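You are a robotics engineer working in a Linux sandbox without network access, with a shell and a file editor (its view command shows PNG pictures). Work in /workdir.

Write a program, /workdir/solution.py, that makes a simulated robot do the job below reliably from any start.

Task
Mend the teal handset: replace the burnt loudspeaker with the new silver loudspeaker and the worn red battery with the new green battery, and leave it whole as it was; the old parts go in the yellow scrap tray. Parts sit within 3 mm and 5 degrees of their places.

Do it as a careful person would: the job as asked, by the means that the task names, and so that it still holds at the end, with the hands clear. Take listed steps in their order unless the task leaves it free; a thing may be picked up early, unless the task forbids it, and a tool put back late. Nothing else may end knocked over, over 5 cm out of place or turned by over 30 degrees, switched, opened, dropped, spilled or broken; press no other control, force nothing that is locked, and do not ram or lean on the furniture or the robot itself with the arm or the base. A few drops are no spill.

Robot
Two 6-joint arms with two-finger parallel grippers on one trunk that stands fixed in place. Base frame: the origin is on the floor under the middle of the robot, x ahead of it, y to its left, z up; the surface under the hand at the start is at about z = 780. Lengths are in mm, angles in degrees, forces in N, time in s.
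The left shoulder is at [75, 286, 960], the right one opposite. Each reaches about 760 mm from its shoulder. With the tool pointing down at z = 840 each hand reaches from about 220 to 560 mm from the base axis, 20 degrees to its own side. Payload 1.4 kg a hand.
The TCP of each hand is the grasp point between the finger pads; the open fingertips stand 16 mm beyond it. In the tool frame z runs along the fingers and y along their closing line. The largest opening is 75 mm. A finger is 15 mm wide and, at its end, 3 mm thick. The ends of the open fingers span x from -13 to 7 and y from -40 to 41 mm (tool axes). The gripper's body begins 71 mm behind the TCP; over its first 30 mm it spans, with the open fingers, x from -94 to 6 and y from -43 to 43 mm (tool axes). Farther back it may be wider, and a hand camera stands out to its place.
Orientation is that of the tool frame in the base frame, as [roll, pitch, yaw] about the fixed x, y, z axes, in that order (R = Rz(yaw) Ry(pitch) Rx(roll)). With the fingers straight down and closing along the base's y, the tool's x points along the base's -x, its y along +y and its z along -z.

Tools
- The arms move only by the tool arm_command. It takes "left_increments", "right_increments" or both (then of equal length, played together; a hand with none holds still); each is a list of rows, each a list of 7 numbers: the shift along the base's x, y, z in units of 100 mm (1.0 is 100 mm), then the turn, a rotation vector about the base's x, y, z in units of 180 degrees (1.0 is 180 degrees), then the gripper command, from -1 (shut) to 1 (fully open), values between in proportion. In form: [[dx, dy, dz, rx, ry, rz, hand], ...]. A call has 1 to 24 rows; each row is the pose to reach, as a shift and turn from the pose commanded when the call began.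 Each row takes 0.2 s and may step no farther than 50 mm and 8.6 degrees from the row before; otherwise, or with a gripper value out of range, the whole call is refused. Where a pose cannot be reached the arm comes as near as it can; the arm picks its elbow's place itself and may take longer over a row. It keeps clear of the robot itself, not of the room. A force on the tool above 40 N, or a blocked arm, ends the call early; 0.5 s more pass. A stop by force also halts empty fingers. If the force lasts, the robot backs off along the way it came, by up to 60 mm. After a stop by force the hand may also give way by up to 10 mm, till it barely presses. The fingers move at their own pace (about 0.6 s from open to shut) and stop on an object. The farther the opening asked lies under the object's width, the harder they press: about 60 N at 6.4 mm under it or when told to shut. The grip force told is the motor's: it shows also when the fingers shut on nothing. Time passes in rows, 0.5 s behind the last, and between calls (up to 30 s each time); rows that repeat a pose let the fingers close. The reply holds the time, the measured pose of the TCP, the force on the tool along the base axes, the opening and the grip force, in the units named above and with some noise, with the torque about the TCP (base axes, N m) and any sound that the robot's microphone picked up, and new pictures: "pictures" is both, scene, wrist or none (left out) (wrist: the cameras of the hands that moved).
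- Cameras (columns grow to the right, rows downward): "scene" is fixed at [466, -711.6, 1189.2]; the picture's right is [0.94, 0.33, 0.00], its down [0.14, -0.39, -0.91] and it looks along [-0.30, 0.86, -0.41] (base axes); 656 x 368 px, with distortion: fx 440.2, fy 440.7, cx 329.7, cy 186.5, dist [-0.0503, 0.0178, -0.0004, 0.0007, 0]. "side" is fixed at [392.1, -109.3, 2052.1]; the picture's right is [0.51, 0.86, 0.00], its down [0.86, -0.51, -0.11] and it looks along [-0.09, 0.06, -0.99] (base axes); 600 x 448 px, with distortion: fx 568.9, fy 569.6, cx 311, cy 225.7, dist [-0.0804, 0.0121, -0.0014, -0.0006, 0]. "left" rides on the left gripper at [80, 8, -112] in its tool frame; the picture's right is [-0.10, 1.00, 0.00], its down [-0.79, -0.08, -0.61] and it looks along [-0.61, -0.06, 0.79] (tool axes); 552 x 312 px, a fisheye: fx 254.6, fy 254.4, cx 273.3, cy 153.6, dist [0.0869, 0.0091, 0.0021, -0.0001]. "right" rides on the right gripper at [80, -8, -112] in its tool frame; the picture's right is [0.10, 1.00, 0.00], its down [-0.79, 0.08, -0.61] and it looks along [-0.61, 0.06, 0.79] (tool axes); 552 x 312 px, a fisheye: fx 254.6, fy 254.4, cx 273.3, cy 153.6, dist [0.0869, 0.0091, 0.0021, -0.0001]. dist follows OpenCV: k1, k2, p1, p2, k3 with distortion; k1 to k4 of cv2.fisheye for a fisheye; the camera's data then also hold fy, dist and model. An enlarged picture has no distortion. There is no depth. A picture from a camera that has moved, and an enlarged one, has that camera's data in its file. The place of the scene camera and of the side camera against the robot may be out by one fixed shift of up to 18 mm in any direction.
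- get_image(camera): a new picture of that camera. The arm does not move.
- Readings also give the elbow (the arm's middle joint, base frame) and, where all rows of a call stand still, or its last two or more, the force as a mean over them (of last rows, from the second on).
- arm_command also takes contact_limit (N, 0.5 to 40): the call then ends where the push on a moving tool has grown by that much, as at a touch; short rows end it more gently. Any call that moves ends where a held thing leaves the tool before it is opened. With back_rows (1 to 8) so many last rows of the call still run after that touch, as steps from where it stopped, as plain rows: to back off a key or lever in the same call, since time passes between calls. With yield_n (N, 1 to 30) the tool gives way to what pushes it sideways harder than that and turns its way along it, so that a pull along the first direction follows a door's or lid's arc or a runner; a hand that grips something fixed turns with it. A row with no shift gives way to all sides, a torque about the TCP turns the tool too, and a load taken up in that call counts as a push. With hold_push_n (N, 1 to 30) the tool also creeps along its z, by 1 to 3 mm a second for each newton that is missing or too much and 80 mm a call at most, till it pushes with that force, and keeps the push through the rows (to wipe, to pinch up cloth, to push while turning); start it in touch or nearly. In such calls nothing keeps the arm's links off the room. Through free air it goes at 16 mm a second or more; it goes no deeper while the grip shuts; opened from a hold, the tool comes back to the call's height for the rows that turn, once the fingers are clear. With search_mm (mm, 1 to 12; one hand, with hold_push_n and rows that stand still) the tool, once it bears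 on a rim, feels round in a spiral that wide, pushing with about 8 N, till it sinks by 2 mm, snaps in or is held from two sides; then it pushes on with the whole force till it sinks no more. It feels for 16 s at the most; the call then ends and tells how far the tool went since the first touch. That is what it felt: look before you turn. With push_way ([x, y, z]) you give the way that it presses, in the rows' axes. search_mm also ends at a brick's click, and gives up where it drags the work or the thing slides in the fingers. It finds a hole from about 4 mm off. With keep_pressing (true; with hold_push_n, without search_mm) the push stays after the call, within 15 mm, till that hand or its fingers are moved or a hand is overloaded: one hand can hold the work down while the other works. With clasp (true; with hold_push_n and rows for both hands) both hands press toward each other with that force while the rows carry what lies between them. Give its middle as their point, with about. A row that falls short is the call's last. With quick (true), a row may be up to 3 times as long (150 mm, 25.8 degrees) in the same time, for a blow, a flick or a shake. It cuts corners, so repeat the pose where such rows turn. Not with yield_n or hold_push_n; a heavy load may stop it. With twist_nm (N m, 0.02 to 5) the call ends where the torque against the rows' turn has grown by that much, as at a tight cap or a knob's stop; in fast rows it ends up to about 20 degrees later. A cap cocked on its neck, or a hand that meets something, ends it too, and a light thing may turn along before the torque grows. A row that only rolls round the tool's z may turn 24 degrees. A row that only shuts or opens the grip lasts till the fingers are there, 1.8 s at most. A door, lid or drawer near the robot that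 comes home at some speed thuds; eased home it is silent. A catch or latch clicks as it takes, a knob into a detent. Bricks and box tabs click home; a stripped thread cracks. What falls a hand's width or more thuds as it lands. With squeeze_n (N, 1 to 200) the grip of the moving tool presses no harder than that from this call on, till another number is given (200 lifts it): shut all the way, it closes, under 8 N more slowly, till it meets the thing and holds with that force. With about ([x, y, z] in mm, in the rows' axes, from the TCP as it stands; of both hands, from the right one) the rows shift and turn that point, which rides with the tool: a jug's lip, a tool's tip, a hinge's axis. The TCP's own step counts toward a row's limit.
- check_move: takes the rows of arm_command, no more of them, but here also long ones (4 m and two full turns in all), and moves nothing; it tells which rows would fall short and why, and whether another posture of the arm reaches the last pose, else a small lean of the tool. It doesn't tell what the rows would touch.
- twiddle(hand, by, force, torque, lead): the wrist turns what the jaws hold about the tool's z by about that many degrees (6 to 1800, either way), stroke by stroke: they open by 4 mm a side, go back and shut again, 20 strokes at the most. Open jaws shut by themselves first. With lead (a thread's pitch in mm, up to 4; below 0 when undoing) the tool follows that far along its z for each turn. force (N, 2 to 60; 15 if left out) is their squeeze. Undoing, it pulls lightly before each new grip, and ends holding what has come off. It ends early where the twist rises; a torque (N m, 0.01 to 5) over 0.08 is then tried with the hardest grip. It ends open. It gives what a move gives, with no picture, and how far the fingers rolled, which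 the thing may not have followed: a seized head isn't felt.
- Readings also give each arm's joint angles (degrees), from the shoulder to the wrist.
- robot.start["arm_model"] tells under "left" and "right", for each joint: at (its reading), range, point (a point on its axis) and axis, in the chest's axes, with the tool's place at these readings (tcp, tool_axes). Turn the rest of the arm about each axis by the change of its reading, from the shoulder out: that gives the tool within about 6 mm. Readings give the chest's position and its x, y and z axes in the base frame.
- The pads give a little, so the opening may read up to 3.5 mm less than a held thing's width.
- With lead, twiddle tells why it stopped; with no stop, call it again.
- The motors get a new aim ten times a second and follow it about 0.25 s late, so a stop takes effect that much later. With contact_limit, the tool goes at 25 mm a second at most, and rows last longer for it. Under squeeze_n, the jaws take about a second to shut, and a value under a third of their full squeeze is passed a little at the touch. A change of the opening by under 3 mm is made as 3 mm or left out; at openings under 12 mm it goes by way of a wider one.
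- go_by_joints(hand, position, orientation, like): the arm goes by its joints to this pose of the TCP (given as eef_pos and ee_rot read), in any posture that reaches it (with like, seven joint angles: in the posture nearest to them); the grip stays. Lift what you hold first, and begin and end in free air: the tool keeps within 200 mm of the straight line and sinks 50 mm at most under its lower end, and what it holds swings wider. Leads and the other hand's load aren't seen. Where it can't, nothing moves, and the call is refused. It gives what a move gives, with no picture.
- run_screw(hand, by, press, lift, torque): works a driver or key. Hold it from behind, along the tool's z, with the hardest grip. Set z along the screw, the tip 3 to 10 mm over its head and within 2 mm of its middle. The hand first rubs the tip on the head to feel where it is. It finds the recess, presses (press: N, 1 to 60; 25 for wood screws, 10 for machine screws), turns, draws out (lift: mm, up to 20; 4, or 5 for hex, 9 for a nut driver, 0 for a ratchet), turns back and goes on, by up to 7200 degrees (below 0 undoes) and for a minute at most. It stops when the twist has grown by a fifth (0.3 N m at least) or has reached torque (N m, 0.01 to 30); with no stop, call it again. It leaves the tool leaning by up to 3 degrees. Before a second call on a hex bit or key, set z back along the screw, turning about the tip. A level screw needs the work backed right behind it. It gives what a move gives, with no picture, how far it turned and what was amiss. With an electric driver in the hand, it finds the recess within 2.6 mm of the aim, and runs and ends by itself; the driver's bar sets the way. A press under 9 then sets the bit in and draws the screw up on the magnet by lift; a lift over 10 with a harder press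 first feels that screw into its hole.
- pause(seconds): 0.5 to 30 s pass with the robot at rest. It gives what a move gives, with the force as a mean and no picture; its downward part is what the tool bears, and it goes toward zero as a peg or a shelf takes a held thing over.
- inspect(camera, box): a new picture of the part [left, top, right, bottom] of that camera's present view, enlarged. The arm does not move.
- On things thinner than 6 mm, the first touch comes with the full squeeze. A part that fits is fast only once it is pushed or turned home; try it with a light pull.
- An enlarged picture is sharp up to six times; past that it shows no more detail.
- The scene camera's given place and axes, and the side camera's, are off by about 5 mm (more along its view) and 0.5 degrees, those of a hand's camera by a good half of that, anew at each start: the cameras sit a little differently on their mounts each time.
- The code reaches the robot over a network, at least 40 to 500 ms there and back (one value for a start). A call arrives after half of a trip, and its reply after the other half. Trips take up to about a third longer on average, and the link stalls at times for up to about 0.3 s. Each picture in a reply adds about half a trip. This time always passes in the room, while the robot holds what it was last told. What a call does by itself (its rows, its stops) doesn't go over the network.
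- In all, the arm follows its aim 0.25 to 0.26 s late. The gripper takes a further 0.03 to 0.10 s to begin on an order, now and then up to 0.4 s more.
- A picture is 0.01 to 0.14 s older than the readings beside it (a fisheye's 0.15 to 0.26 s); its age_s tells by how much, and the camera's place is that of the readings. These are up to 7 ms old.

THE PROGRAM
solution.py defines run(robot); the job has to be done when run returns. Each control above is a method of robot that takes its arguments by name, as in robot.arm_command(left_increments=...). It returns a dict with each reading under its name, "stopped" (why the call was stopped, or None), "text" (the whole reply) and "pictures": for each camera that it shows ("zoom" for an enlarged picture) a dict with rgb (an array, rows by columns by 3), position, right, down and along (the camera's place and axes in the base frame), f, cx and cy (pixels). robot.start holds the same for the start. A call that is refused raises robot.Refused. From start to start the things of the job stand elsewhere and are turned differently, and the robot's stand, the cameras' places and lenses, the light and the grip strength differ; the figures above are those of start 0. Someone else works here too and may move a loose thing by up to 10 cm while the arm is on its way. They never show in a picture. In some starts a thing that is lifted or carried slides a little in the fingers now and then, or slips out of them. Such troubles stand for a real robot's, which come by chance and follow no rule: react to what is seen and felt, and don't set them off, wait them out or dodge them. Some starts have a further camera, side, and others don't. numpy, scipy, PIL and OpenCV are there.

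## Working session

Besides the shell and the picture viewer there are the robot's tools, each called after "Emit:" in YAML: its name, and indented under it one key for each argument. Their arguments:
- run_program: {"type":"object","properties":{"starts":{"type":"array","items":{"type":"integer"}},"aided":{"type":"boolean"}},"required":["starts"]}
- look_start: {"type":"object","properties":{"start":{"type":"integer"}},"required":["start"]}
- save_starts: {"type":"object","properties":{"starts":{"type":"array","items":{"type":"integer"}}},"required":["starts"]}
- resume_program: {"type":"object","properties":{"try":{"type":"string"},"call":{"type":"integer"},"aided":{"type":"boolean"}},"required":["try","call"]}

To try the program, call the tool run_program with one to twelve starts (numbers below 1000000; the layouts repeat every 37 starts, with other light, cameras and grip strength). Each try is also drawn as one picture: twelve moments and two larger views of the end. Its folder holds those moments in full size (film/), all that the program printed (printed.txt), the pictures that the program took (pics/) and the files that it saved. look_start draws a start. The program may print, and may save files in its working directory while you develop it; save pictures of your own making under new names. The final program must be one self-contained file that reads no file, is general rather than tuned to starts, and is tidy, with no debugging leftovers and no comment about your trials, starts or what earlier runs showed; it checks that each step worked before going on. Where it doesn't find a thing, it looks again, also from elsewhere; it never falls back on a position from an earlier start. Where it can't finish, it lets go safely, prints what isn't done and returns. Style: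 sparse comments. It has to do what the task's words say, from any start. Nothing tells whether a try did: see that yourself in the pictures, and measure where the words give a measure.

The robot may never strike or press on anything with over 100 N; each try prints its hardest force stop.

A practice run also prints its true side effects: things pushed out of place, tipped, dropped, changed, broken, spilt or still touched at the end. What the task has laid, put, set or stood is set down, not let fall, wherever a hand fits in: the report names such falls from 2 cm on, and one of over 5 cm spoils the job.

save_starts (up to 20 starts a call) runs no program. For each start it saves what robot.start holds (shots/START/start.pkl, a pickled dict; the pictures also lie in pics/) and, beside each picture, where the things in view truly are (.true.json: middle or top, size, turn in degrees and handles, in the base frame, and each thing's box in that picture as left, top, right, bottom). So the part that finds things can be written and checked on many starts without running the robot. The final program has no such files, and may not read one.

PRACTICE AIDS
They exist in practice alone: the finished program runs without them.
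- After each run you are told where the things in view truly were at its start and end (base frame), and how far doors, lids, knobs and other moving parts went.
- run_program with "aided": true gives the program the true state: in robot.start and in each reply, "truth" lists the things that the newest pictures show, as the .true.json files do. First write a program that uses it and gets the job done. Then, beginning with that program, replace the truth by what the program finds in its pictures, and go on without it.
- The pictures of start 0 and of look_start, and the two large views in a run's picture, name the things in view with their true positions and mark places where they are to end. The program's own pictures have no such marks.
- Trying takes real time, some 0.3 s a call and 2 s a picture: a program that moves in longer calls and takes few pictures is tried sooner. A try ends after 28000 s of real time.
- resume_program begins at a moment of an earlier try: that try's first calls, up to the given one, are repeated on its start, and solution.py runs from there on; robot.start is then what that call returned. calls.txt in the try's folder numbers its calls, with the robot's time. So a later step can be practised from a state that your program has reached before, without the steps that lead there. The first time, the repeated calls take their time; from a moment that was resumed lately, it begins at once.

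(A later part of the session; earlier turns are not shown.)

```bash
cd /workdir && for s in 28 65; do echo == $s; awk '/^STEP 10 /,/^STEP 11 /' runs/069_start$s/log.txt | grep -v pause | cut -c1-170 | head -48; done
```

```text
== 28
STEP 10 call 412
  * let_go c412
  * install c412 green battery
  * take c412 green battery right lean 20 yaw 90
  * find c412 green battery 
        c413 l t486 n13 [-246.4  368.4   84.9] -> [267.6 485.6 186.8] F [ 0.3 -0.1 -2. ] op 75.0 q107/73 L1
        c415 r t490 n14 [303.5 340.9 -83.3] -> [ 564.7 -128.6  106.1] F [-6.4 -1.8 -1.3] op 75.0 q47/60 L26
      see v99 c417 r green_battery 1.00 126 at [ 569.56 -122.72   15.51] [-1.43 -0.25 12.82] moved [ 0.37 -2.03 -1.21]
        c418 r t494 n7 [ 13.5   9.2 -40.8] -> [ 577.9 -118.9   66.4] F [-6.2 -2.9 -0.2] op 71.0 q46/52 L22
      see v100 c420 r green_battery 1.00 141 at [ 561.23 -114.77   17.5 ] [-0.79  0.72 12.77] moved [-6.35  9.55  2.25]
        c421 r t496 n1 [-7.7  7.6  1.2] -> [ 569.7 -111.5   65.2] F [ 8.   1.8 -0.5] op 71.0 q47/53 L21
      see v101 c424 r green_battery 0.99 143 at [ 561.12 -114.83   18.51] [-0.68  0.64 12.82] moved [-0.14 -0.05  1.  ]
        c425 r t500 n2 [ -0.1  -0.2 -17.3] -> [ 568.5 -110.9   48.2] F [-2.3 -1.8  0.1] op 71.0 q50/50 L21
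      see v102 c427 r green_battery 0.99 143 at [ 560.93 -114.41   18.1 ] [-0.69  0.68 12.78] moved [-0.08  0.46 -0.4 ]
        c428 r t503 n3 [  0.1   0.2 -11.4] -> [ 569.5 -111.5   38.4] F [-2.3 -2.   1.1] op 71.0 q52/48 L21
      see v103 c430 r green_battery 0.98 142 at [ 561.31 -114.7    17.49] [-0.74  0.62 12.7 ] moved [ 0.31 -0.36 -0.61]
        c431 r t506 n1 [ 0.3 -0.2 -1.1] -> [ 569.5 -111.3   38. ] F [-2.8 -0.5  1.5] op 71.0 q52/48 L21
      see v104 c433 r green_battery 0.98 142 at [ 561.24 -114.44   17.4 ] [-0.72  0.62 12.73] moved [-0.01  0.27 -0.09]
        c434 r t508 n1 [-0.   0.2 -0.6] -> [ 568.5 -111.7   35. ] F [ 4.8  2.1 -0.8] op 71.0 q53/46 L21
      see v105 c436 r green_battery 0.98 142 at [ 561.64 -114.57   17.81] [-0.7   0.47 12.65] moved [ 0.35 -0.23  0.42]
        c437 r t510 n1 [0.7 0.1 0.9] -> [ 570.9 -111.2   37.4] F [-3.5 -0.8 -0.3] op 71.0 q52/47 L22
      see v106 c439 r green_battery 0.98 142 at [ 561.41 -115.21   17.67] [-0.68  0.58 12.65] moved [-0.36 -0.57 -0.15]
        c440 r t513 n3 [0. 0. 0.] -> [ 570.5 -110.1   37.3] F [3.9 0.7 3.1] op 60.1 q53/46 L22
        c441 r t515 n4 [ 0.2  1.1 31.7] -> [ 569.2 -109.2   66.9] F [ 4.9  2.  -0.4] op 60.1 q48/52 L22
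      see v107 c444 r green_battery 0.97 113 at [ 561.15 -112.64   49.86] [-0.14  0.42 12.84] moved [-0.21  1.78  0.14]
  * lay c444 right 
        c445 r t520 n12 [-162.   157.3   -0.3] -> [408.5  47.6  68.6] F [1.3 0.7 0.6] op 60.1 q71/47 L22
        c447 r t523 n4 [  0.1  -0.1 -33. ] -> [408.9  47.8  36.8] F [1.8 2.  0.2] op 60.1 q75/42 L22
        c450 r t528 n13 [  0.   0. -24.] -> [408.6  47.9  25.7] F [-1.3 -2.7  1.8] op 60.1 q76/40 L22  > stopped in row 9 (right hand): touch
        c451 r t530 n13 [  0.   0. -24.] -> [408.3  48.   25.6] F [-1.  -2.   1.2] op 60.1 q76/40 L22  > stopped in row 5 (right hand): touch
        c452 r t531 n2 [0. 0. 0.] -> [408.9  47.7  25.6] F [-1.3 -1.3  1.3] op 71.0 q76/40 L22
        c453 r t532 n3 [ 0.6 -0.3 64.4] -> [408.9  47.7  86.9] F [ 0.  -0.4 -0.7] op 71.0 q68/51 L22
  * take c454 green battery left lean 10 yaw 0
  * find c454 green battery 
        c455 r t537 n16 [-148.8 -517.   100.5] -> [ 259.4 -468.8  188.9] F [-3.2  1.5 -1.9] op 71.0 q109/74 L2
        c457 l t542 n14 [ 139.9 -436.6  -85.4] -> [407.6  49.6 101.9] F [-3.1  2.6 -0.8] op 75.0 q66/70 L1
      see v108 c460 l green_battery 0.96 148 at [405.56  39.65   6.4 ] [ 0.23  0.48 -2.28] moved [ 7.6  -7.38  0.44]
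        c461 l t546 n2 [  7.7  -6.8 -51.4] -> [415.8  42.7  50.2] F [-4.5  2.4  0.8] op 51.9 q77/54 L10
      see v109 c463 l green_battery 0.96 148 at [406.5   38.82   6.41] [ 0.09  0.08 -1.97] moved [ 0.97 -0.79  0.03]
        c464 l t548 n2 [  0.5  -0.9 -19.1] -> [415.5  42.1  31.8] F [ 0.1 -0.2  1.1] op 51.9 q80/50 L10
      see v110 c466 l green_battery 0.96 148 at [405.72  37.73   6.1 ] [ 0.13  0.03 -2.05] moved [-0.74 -1.12 -0.32]
        c467 l t551 n3 [ -0.6  -1.3 -11.5] -> [415.7  40.3  20.6] F [0.2 0.1 1.9] op 51.9 q80/48 L10
      see v111 c469 l green_battery 0.96 148 at [404.9   36.48   5.75] [ 0.13  0.01 -2.19] moved [-0.78 -1.28 -0.34]
        c470 l t554 n1 [-0.9 -1.2 -0.7] -> [414.9  39.5  20.5] F [-0.3  0.2  0.2] op 51.9 q80/49 L10
      see v112 c472 l green_battery 0.96 148 at [404.86  36.11   5.98] [ 0.12 -0.02 -2.25] moved [-0.02 -0.37  0.23]
        c473 l t556 n1 [-0.2 -0.5 -0.1] -> [414.5  39.   20.4] F [-1.2  1.   0.6] op 51.9 q80/49 L10
      see v113 c475 l green_battery 0.96 148 at [404.9   36.13   6.01] [ 0.11  0.   -2.22] moved [0.03 0.02 0.03]
        c476 l t559 n3 [0. 0. 0.] -> [414.5  38.7  20.2] F [0.5 0.3 1.8] op 41.0 q80/49 L10
== 65
STEP 10 call 429
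  * let_go c429
  * install c429 green battery
  * take c429 green battery right lean 18 yaw 90
  * find c429 green battery 
        c430 l t541 n13 [-244.   361.2   85.4] -> [269.4 477.  186.8] F [-2.3 -0.5 -1.9] op 75.1 q108/73 L1
        c432 r t546 n14 [303.3 345.4 -85.2] -> [ 566.8 -128.1  106.1] F [-6.6 -1.9 -1.7] op 74.8 q46/60 L26
      see v103 c434 r green_battery 0.99 125 at [ 568.54 -116.92   15.3 ] [-1.46 -0.27 12.72] moved [-0.18 -0.28  0.07]
        c435 r t550 n7 [  8.6  10.8 -41.1] -> [ 573.7 -119.    66.6] F [4.3 1.9 0.2] op 70.8 q43/56 L20
      see v104 c437 r green_battery 0.95 138 at [ 563.89 -109.63   17.66] [-0.79  0.64 12.63] moved [-2.92  8.08  2.58]
        c438 r t552 n1 [-3.6  7.4  1.6] -> [ 571.2 -112.3   68. ] F [-6.6 -2.9 -1.5] op 70.8 q38/60 L19
      see v105 c440 r green_battery 0.95 138 at [ 563.16 -109.43   17.89] [-0.72  0.71 12.73] moved [-0.67  0.35  0.22]
        c441 r t555 n2 [ -1.2   0.5 -19.5] -> [ 568.3 -111.5   47.3] F [6.3 2.  0.3] op 70.8 q43/55 L19
      see v106 c443 r green_battery 0.96 139 at [ 563.48 -109.01   18.23] [-0.69  0.57 12.71] moved [0.4  0.33 0.35]
        c444 r t558 n3 [  0.6   0.6 -10.5] -> [ 570.  -110.8   38.5] F [4.9 1.1 0.9] op 70.8 q45/53 L19
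      see v107 c446 r green_battery 0.97 140 at [ 563.69 -108.96   17.46] [-0.74  0.53 12.63] moved [ 0.22  0.01 -0.77]
        c447 r t561 n1 [ 0.2  0.2 -1.2] -> [ 569.5 -110.5   36.6] F [7.2 2.  0.5] op 70.8 q45/53 L19
      see v108 c450 r green_battery 0.97 141 at [ 563.83 -109.05   17.98] [-0.75  0.47 12.59] moved [ 0.11 -0.12  0.52]
        c451 r t565 n1 [0.5 0.  1.2] -> [ 569.9 -110.8   36. ] F [-2.5 -0.7  0.4] op 70.8 q46/52 L19
      see v109 c453 r green_battery 0.97 141 at [ 563.97 -109.63   17.87] [-0.76  0.55 12.56] moved [ 0.02 -0.59 -0.12]
        c454 r t568 n3 [0. 0. 0.] -> [ 570.8 -110.4   37.6] F [-2.9 -1.   0.1] op 60.0 q45/53 L19
        c455 r t570 n4 [ 0.8  0.1 32.2] -> [ 569.7 -109.4   67.7] F [-7.5 -3.2 -0.2] op 60.0 q39/59 L19
      see v110 c458 r green_battery 0.91 105 at [ 564.26 -107.28   49.95] [-0.81  0.25 12.59] moved [1.31 0.88 0.91]
  * lay c458 right 
        c459 r t576 n12 [-168.7  159.6   -0.9] -> [400.9  48.6  69.2] F [-0.6 -2.  -0.7] op 60.0 q69/51 L19
        c461 r t579 n4 [  0.3   0.2 -33.6] -> [401.3  48.7  36.3] F [ 0.  -1.   0.4] op 60.0 q73/44 L20
        c463 r t582 n13 [  0.   0. -24.] -> [401.3  49.3  24.6] F [0.7 0.4 1.7] op 60.0 q74/42 L20  > stopped in row 9 (right hand): touch
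        c464 r t584 n13 [  0.   0. -24.] -> [400.8  49.8  24.5] F [-0.4  0.1  1.2] op 60.0 q74/42 L20  > stopped in row 4 (right hand): touch
        c465 r t585 n2 [0. 0. 0.] -> [401.8  49.1  24.2] F [-0.1  0.8  1. ] op 71.0 q74/42 L20
        c466 r t587 n3 [ 1.  -0.7 65.2] -> [403.7  47.   87.5] F [-0.9 -0.5 -1.4] op 71.0 q66/54 L20
  * take c467 green battery left lean 10 yaw 0
  * find c467 green battery 
        c468 r t592 n16 [-141.8 -520.8  100.8] -> [ 261.3 -473.   191.4] F [ 0.1  0.2 -0.2] op 71.0 q108/74 L2
        c470 l t597 n14 [ 137.3 -429.1  -85.4] -> [407.3  47.  101.7] F [-4.3  4.6 -0.7] op 75.1 q66/70 L0
      see v111 c473 l green_battery 0.95 147 at [399.    48.76   7.82] [ 0.25  0.29 -2.19] moved [ 3.3  -4.47  2.17]
        c474 l t601 n2 [  3.   -3.1 -49.9] -> [412.8  43.7  51.1] F [ 3.8 -2.3 -1.3] op 51.9 q79/53 L10
      see v112 c476 l green_battery 0.95 147 at [399.33  47.01   7.25] [ 0.15 -0.04 -2.  ] moved [ 0.41 -1.75 -0.56]
        c477 l t604 n2 [ -0.6  -1.5 -19.3] -> [411.6  44.4  34.4] F [ 3.6 -1.8 -0.1] op 51.9 q82/49 L10
      see v113 c480 l green_battery 0.95 147 at [398.85  46.32   6.82] [ 0.21 -0.07 -2.06] moved [-0.46 -0.71 -0.42]
        c481 l t608 n4 [ -0.5  -1.3 -12. ] -> [410.2  42.5  21.7] F [-0.1  0.4  0.2] op 51.9 q83/47 L10
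      see v114 c483 l green_battery 0.95 147 at [398.05  45.19   6.83] [ 0.22 -0.06 -2.21] moved [-0.76 -1.15  0.01]
        c484 l t611 n1 [-0.9 -1.3 -0.4] -> [408.8  40.1  21.5] F [-0.7 -0.1 -1.7] op 51.9 q83/47 L9
      see v115 c486 l green_battery 0.95 147 at [398.74  45.15   6.96] [ 0.22 -0.08 -2.2 ] moved [ 0.69 -0.02  0.14]
        c487 l t613 n1 [ 0.8  0.2 -0.2] -> [409.3  41.   21.5] F [ 2.2 -1.8 -0.2] op 51.9 q83/47 L9
      see v116 c489 l green_battery 0.96 148 at [399.14  45.97   7.07] [ 0.18 -0.01 -2.13] moved [0.37 0.84 0.1 ]
        c490 l t617 n3 [0. 0. 0.] -> [409.4  41.   21.3] F [-0.1  1.1  0. ] op 40.9 q83/47 L9
        c491 l t618 n5 [-0.3  0.  42.3] -> [408.7  42.6  60.7] F [-0.8  0.7 -1.8] op 40.9 q79/55 L9
      see v117 c493 l green_battery 0.96 115 at [397.87  47.64  46.19] [ 0.25  0.2  -2.16] moved [-0.54  0.12 -0.28]
```

```bash
cd /workdir && grep -n -B22 -A14 "PRINT Trouble" runs/069_start26/log.txt | grep -v pause | cut -c1-200
```

```text
138-        c105 r t142 n4 [  0.2  -0.3 -32.9] -> [353.7 -97.   29.7] F [-0.2  0.3 -0.1] op 40.9 q101/45 L0
140-        c107 r t146 n13 [  0.   0. -24.] -> [352.5 -96.7  19. ] F [1.  0.5 0.7] op 40.9 q102/43 L0  > stopped in row 10 (right hand): touch
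141-        c108 r t148 n13 [  0.   0. -24.] -> [352.5 -97.   18.9] F [1.1 1.1 1.9] op 40.9 q102/43 L0  > stopped in row 4 (right hand): touch
142-        c109 r t149 n2 [0. 0. 0.] -> [352.5 -97.   18.8] F [-0.4 -0.4  1. ] op 51.9 q102/43 L0
143-        c110 r t151 n3 [ 0.   0.  67.3] -> [352.2 -97.5  84.1] F [ 0.5 -0.5 -1.1] op 51.9 q96/56 L0
145-  * take c111 red battery left lean 8 yaw 0
146-  * find c111 red battery 
147-        c112 r t155 n12 [ -92.1 -380.2  102.2] -> [ 261.2 -477.5  188.3] F [-3.   1.2 -1.4] op 51.9 q110/72 L1
149-        c114 l t161 n17 [  88.9 -575.3  -83.1] -> [350.4 -92.  103.5] F [-0.3 -0.3  0.5] op 75.1 q53/65 L14
151-      see v22 c116 l red_battery 0.96 148 at [352.38 -97.75   8.88] [-0.16  0.63 -1.32] moved [ 0.49 -2.36  2.71]
152-        c117 l t164 n2 [  0.5  -8.6 -49.7] -> [ 350.7 -101.1   53.5] F [-3.   4.1 -0.2] op 51.9 q48/65 L10
154-      see v23 c119 l red_battery 0.19 21 at [ 337.87 -124.2     9.42] [-0.09  1.4  -2.06] moved [-13.91 -26.78   0.31]
155-      see v23 c119 l red_battery 0.15 20 at [ 340.91 -121.15    8.5 ] [  3.49   0.17 178.09] moved [13.99 15.37 -0.57]
156-      see v23 c119 l red_battery 0.16 12 at [372.   -74.74  16.16] [ 0.87 19.2  -8.4 ] moved [15.62 23.44 12.83]
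157-      see v23 c119 l red_battery 0.09 8 at [ 340.29 -110.34   26.38] [ -0.84 -18.51  -4.25] moved [ -5.63 -12.91  20.79]
158-      see v23 c119 l red_battery 0.08 10 at [342.69 -71.05  17.82] [18.94 -1.06 -7.71] moved [-10.4   27.66  -1.54]
159-      see v23 c119 l red_battery 0.16 14 at [ 338.62 -118.12   12.91] [-19.27   1.63  -0.31] moved [-13.33 -21.01  -1.77]
160:PRINT Trouble: the red battery is not where it was.
161-  * let_go c119
162-        c120 l t168 n2 [ 0.2 -0.4 32.7] -> [ 351.2 -100.5   85.5] F [-2.2  3.6  0. ] op 51.9 q41/72 L10
164-  * discard c121 red battery -18
165-  * find c121 scrap tray
166-        c122 l t172 n8 [102.7 255.4  13.7] -> [454.1 154.7  97.3] F [-1.8  0.2 -0.8] op 75.1 q75/65 L1
168-      see v24 c124 l scrap_tray 0.91 117 at [456.61 140.19  19.66] [-0.67  0.37 -1.57] moved [-0.63  1.85 -0.16]
169-  * find c124 red battery 
170-        c125 l t176 n8 [-103.9 -248.7    2.8] -> [349.8 -95.4 101.8] F [-3.9  5.1 -0.3] op 75.1 q51/66 L13
173-      see v25 c128 l red_battery 0.14 21 at [ 339.12 -111.99    7.17] [-0.93  3.3  -1.89] moved [-12.91 -14.54  -1.89]
174-      see v25 c128 l red_battery 0.22 34 at [ 341.74 -119.77    5.95] [  7.73   6.35 178.33] moved [13.17 13.96 -3.1 ]
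```

```bash
cd /workdir && sed -n 174,200p runs/069_start26/log.txt | grep -v pause | cut -c1-170; for s in 26 27 25; do echo == $s; cat runs/067_start$s/printed.txt; done; grep -h "moved\|someone" runs/06[4-9]_*/calls.txt | head
```

```text
      see v25 c128 l red_battery 0.22 34 at [ 341.74 -119.77    5.95] [  7.73   6.35 178.33] moved [13.17 13.96 -3.1 ]
      see v25 c128 l red_battery 0.11 11 at [343.48 -72.56  14.73] [ 1.01 19.46 -7.73] moved [-10.81  24.97   1.89]
      see v25 c128 l red_battery 0.10 10 at [ 343.73 -101.49   39.85] [ -0.28 -18.33  -1.13] moved [ 1.69 -4.02 32.58]
      see v25 c128 l red_battery 0.14 22 at [ 339.71 -115.19   16.6 ] [18.23  3.86 -2.75] moved [-12.36 -14.58  11.55]
      see v25 c128 l red_battery 0.15 19 at [ 335.88 -115.04   -5.08] [-18.93  -1.68   2.49] moved [-15.95 -12.25 -17.8 ]
      see v27 c130 l red_battery 0.95 119 at [ 338.47 -167.19    8.77] [-0.2   0.68  0.89] moved [-0.5  -6.33 -0.08]
  * take c130 red battery right lean 0 yaw 0
  * find c130 red battery 
        c131 l t187 n17 [-88.6 578.2  82.8] -> [263.1 484.6 184.6] F [-2.4 -2.  -0.7] op 75.1 q109/72 L1
        c133 r t191 n10 [ 77.9 308.4 -86.1] -> [ 339.3 -170.4  102.4] F [-2.3 -2.2  0.3] op 75.1 q109/55 L0
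      see v28 c135 r red_battery 1.00 154 at [ 341.05 -166.41    5.31] [0.05 0.09 0.81] moved [ 2.63  0.75 -3.43]
        c136 r t194 n2 [  2.7   1.2 -52.8] -> [ 342.6 -168.1   49.4] F [-2.5 -1.6  1. ] op 51.9 q114/44 L0
      see v29 c138 r red_battery 1.00 154 at [ 341.02 -165.99    5.17] [0.02 0.19 0.79] moved [-0.02  0.42 -0.14]
        c139 r t197 n2 [ -0.3   0.4 -19.3] -> [ 342.3 -167.3   29.6] F [1.4 1.1 0.3] op 51.9 q116/40 L0
      see v30 c141 r red_battery 1.00 154 at [ 340.72 -165.09    4.83] [0.02 0.24 0.91] moved [-0.29  0.9  -0.34]
        c142 r t200 n3 [ -0.4   0.8 -11.3] -> [ 340.9 -166.5   18.2] F [ 0.1 -0.5  0.9] op 51.9 q117/37 L0
      see v31 c144 r red_battery 1.00 154 at [ 340.41 -164.2     4.58] [0.   0.24 0.99] moved [-0.3   0.89 -0.25]
        c145 r t204 n3 [0. 0. 0.] -> [ 340.9 -166.4   18.3] F [1.7 0.1 4.1] op 40.9 q117/37 L0
        c146 r t205 n5 [-0.3  0.4 44.4] -> [ 339.7 -166.    61.6] F [ 0.9 -0.5 -1.2] op 40.9 q113/46 L0
      see v32 c148 r red_battery 1.00 115 at [ 339.37 -163.97   48.12] [-0.29  0.12  1.03] moved [-0.05 -0.16  0.33]
  * lay c148 right 
== 26
Trouble: the burnt loudspeaker is not where it was.
The handset is mended and the old parts are in the scrap tray.
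== 27
Trouble: the burnt loudspeaker is not where it was.
The handset is mended and the old parts are in the scrap tray.
== 25
Trouble: the cover does not lie in its seat.
The handset is mended and the old parts are in the scrap tray.
```

```bash
cd /workdir && grep -n "inspect\|get_image" runs/067_start25/calls.txt | tail -50 | tr '\n' ';'; echo; ls runs/067_start25/pics | tail -90 | grep png | tr '\n' ' '; cat mont.py
```

```text
410:410 410.6 s inspect;414:414 414.7 s inspect;417:417 418.8 s inspect;418:418 418.9 s inspect;421:421 422.2 s inspect;422:422 422.4 s inspect;425:425 425.6 s inspect;426:426 425.8 s inspect;429:429 428.9 s inspect;430:430 429.1 s inspect;433:433 432.2 s inspect;434:434 432.4 s inspect;437:437 435.3 s inspect;438:438 435.5 s inspect;441:441 439.5 s inspect;442:442 439.7 s inspect;450:450 449.3 s inspect;451:451 449.5 s inspect;452:452 449.6 s inspect;457:457 458.0 s inspect;460:460 460.8 s inspect;463:463 463.1 s inspect;466:466 465.6 s inspect;470:470 469.9 s inspect;473:473 474.2 s inspect;474:474 474.4 s inspect;477:477 477.4 s inspect;478:478 477.6 s inspect;481:481 480.7 s inspect;482:482 480.9 s inspect;485:485 483.8 s inspect;486:486 484.0 s inspect;489:489 487.9 s inspect;490:490 488.1 s inspect;498:498 498.4 s inspect;499:499 498.6 s inspect;500:500 498.8 s inspect;501:501 499.9 s inspect;502:502 500.1 s inspect;503:503 500.3 s inspect;504:504 500.8 s inspect;505:505 501.0 s inspect;506:506 501.2 s inspect;519:519 515.0 s inspect;520:520 515.4 s inspect;521:521 515.6 s inspect;524:524 519.2 s inspect;527:527 521.3 s inspect;530:530 523.5 s inspect;534:534 526.8 s inspect;
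465_zoom.png 469_zoom.png 470_zoom.png 473_zoom.png 474_zoom.png 477_zoom.png 478_zoom.png 481_zoom.png 482_zoom.png 485_zoom.png 486_zoom.png 495_zoom.png 496_zoom.png 497_zoom.png 502_zoom.png 505_zoom.png 508_zoom.png 511_zoom.png 515_zoom.png 519_zoom.png 520_zoom.png 523_zoom.png 524_zoom.png 527_zoom.png 528_zoom.png 531_zoom.png 532_zoom.png 535_zoom.png 536_zoom.png 545_zoom.png 546_zoom.png 547_zoom.png 548_zoom.png 549_zoom.png 550_zoom.png 551_zoom.png 552_zoom.png 553_zoom.png 566_zoom.png 567_zoom.png 568_zoom.png 571_zoom.png 574_zoom.png 577_zoom.png 582_zoom.png #!/usr/bin/env python3
# usage: mont.py out cols cellw file...
import sys, cv2, numpy as np, os
out,cols,w=sys.argv[1],int(sys.argv[2]),int(sys.argv[3])
ims=[]
for f in sys.argv[4:]:
    a=cv2.imread(f)
    if a is None: print('missing',f); continue
    s=w/a.shape[1]
    a=cv2.resize(a,(w,int(round(a.shape[0]*s))),interpolation=cv2.INTER_AREA if s<1 else cv2.INTER_CUBIC)
    cv2.putText(a,os.path.basename(f)[:-4],(3,14),0,0.45,(0,255,255),1)
    ims.append(a)
rows=[]
for i in range(0,len(ims),cols):
    r=ims[i:i+cols]; h=max(a.shape[0] for a in r)
    r=[np.pad(a,((0,h-a.shape[0]),(0,0),(0,0))) for a in r]+[np.zeros((h,w,3),np.uint8)]*(cols-len(r))
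    rows.append(np.hstack(r))
cv2.imwrite(out,np.vstack(rows))
```

```bash
cd /workdir && P=runs/067_start25/pics; python3 mont.py /tmp/m.jpg 4 400 $P/{531,532,535,536,545,546,547,548,549,550,551,552,553,566,567,568}_zoom.png; sed -n 486,522p runs/067_start25/calls.txt | tr '\n' ';'
```

```text
486 484.0 s inspect;487 486.7 s arm_command;488 487.8 s pause;489 487.9 s inspect;490 488.1 s inspect;491 490.6 s arm_command;492 492.7 s arm_command;493 493.7 s arm_command;494 494.8 s pause;495 495.9 s pause;496 497.2 s arm_command;497 498.3 s pause;498 498.4 s inspect;499 498.6 s inspect;500 498.8 s inspect;501 499.9 s inspect;502 500.1 s inspect;503 500.3 s inspect;504 500.8 s inspect;505 501.0 s inspect;506 501.2 s inspect;507 502.8 s arm_command;508 503.9 s pause;509 504.9 s arm_command;510 506.0 s pause;511 507.3 s arm_command;512 508.5 s arm_command;513 509.7 s arm_command;514 510.9 s arm_command;515 511.9 s arm_command;516 513.0 s pause;517 513.8 s arm_command;518 514.9 s pause;519 515.0 s inspect;520 515.4 s inspect;521 515.6 s inspect;522 518.0 s arm_command;
```

View /tmp/m.jpg

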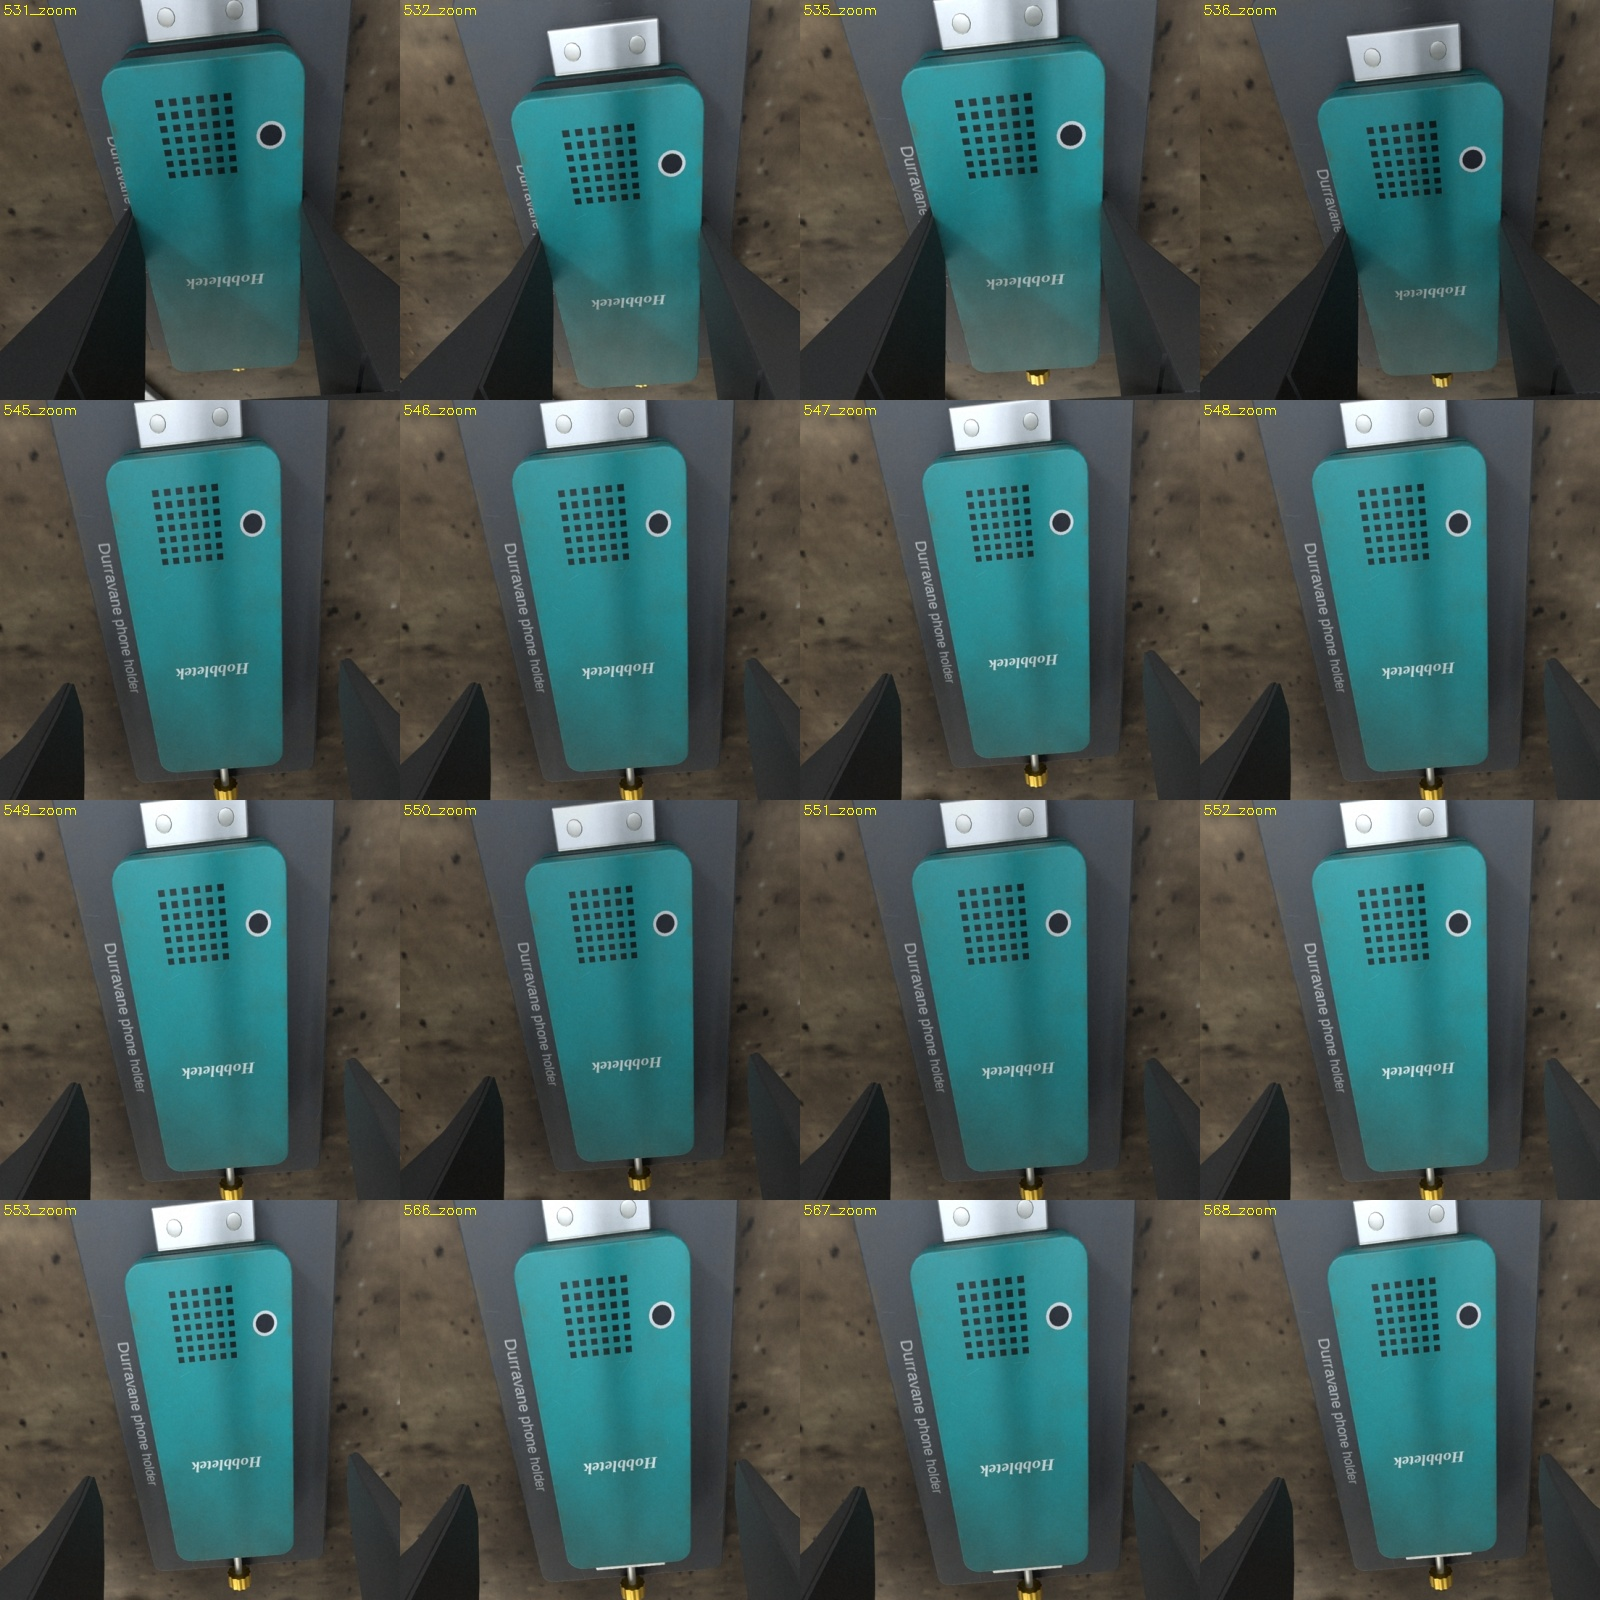

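```bash
cd /workdir && cat src/*.py > solution.py && python3 -m py_compile solution.py && md5sum solution.py && wc -l solution.py && (python3 -m pyflakes solution.py 2>&1 | head -5); awk 'length>125{print FILENAME": "FNR": "length}' solution.py; grep -n "open(\|pickle\|truth\|imwrite" solution.py; diff <(cat src_old5/*.py) solution.py; echo used:; ls runs | sed 's/.*start//' | sort -nu | tr '\n' ' '
```

```text
cb55c434acbacfab5a768fc1da60b397  solution.py
1331 solution.py
python3.13: No module named pyflakes
538:    def open(self, width):
550:            self.open(part.spread)
564:        self.open(part.width + 3.5)
580:        self.open(part.spread)
655:        self.open(24)
689:        """Whether the arm takes this pose with its elbow bent and its joints, as read and in truth, off their stops."""
1093:            hand.open(part.spread)
730,731c730,732
<     """Something to be gripped. `width` is the opening read in the grip, `entry` the height above its seat at
<     which it starts to go in. The right hand fits a long part by `right_y`, to keep the handset's end in view."""
---
>     """Something to be gripped. `widths` gives the opening read in the grip for each yaw of the fingers, `entry`
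>     the height above its seat at which it starts to go in. The right hand fits a long part by `right_y`, to keep
>     the handset's end in view."""
733c734
<     def __init__(self, name, edges, solid, mark, grip, width, spread, squeeze, entry, lean,
---
>     def __init__(self, name, edges, solid, mark, grip, widths, play, squeeze, entry, lean,
736c737
<         self.grip, self.width, self.spread, self.squeeze = grip, width, spread, squeeze
---
>         self.grip, self.widths, self.width, self.play, self.squeeze = grip, widths, widths[0], play, squeeze
740a742,745
>     @property
>     def spread(self):
>         return self.width + self.play
> 
752c757
<                 grip=(-9, 26.2), width=41, spread=52, squeeze=60, entry=8, lean=20)
---
>                 grip=(-9, 26.2), widths={0: 41, 90: 59.7}, play=11, squeeze=60, entry=8, lean=20)
761c766,767
<                 grip=(42, height), width=18.7, spread=33, squeeze=30, entry=SOCKET_RIM - 0.5, lean=10)
---
>                 grip=(42, height), widths=dict.fromkeys((0, 30, 90), 18.7), play=14.3, squeeze=30,
>                 entry=SOCKET_RIM - 0.5, lean=10)
780c786
<                           grip=(12, 26.8), width=54, spread=66, squeeze=60, entry=7, lean=30, press=33, right_y=-12)
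---
>                           grip=(12, 26.8), widths={0: 54}, play=12, squeeze=60, entry=7, lean=30, press=33, right_y=-12)
782c788
<                           grip=(12, 27.3), width=48.6, spread=64, squeeze=60, entry=2, lean=30, press=23, right_y=-31)
---
>                           grip=(12, 27.3), widths={0: 48.6}, play=15.4, squeeze=60, entry=2, lean=30, press=23, right_y=-31)
895c901
<         for yaw, most in ((0, 24), (45, 40)):
---
>         for yaw, most in ((0, 24), (45, 40), (90, 40)):
986c992
<     def plan(self, part, start, goals):
---
>     def plan(self, part, start, goals, most_yaw=30):
989c995
<         for goal, hand, yaw in product(goals, self.hands, (0, 30) if part.disc else (0,)):
---
>         for goal, hand, yaw in product(goals, self.hands, [yaw for yaw in part.widths if yaw <= most_yaw]):
995a1002,1006
>     def relay(self, part, start, goals, most_yaw=30):
>         """The two plans that move a part most upright by way of a spot on the table, or None twice."""
>         relays = [(self.plan(part, start, [spot], most_yaw), self.plan(part, spot, goals)) for spot in self.free_spots(part)]
>         return min(filter(all, relays), key=lambda legs: legs[0].lean + legs[1].lean, default=(None, None))
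> 
1001,1002c1012,1014
<             relays = [(self.plan(part, start, [spot]), self.plan(part, spot, goals)) for spot in self.free_spots(part)]
<             first, second = min(filter(all, relays), key=lambda legs: legs[0].lean + legs[1].lean, default=(None, None))
---
>             first, second = self.relay(part, start, goals)
>             if not (first or plan or part in self.inside):  # a lengthwise grip reaches farthest
>                 first, second = self.relay(part, start, goals, most_yaw=90)
1019a1032
>         part.width = part.widths[plan.yaw]
used:
0 1 2 3 4 5 6 7 8 9 10 11 12 13 14 15 16 17 18 19 20 21 22 23 24 25 26 27 28 29 30 31 32 33 37 38 39 40 41 42 43 44 45 46 47 48 49 50 51 52 53 54 55 56 57 58 59 60 65 74 75 76 77 78 79 80 81 82 83 84 85 86 87 88 89 90 91 92 93 94 95 96 97 102 111 112 113 114 115 116 117 118 119 120 121 122 123 124 125 126 127 128 129 130 131 132 133 134 139 148 149 150 151 152 
```

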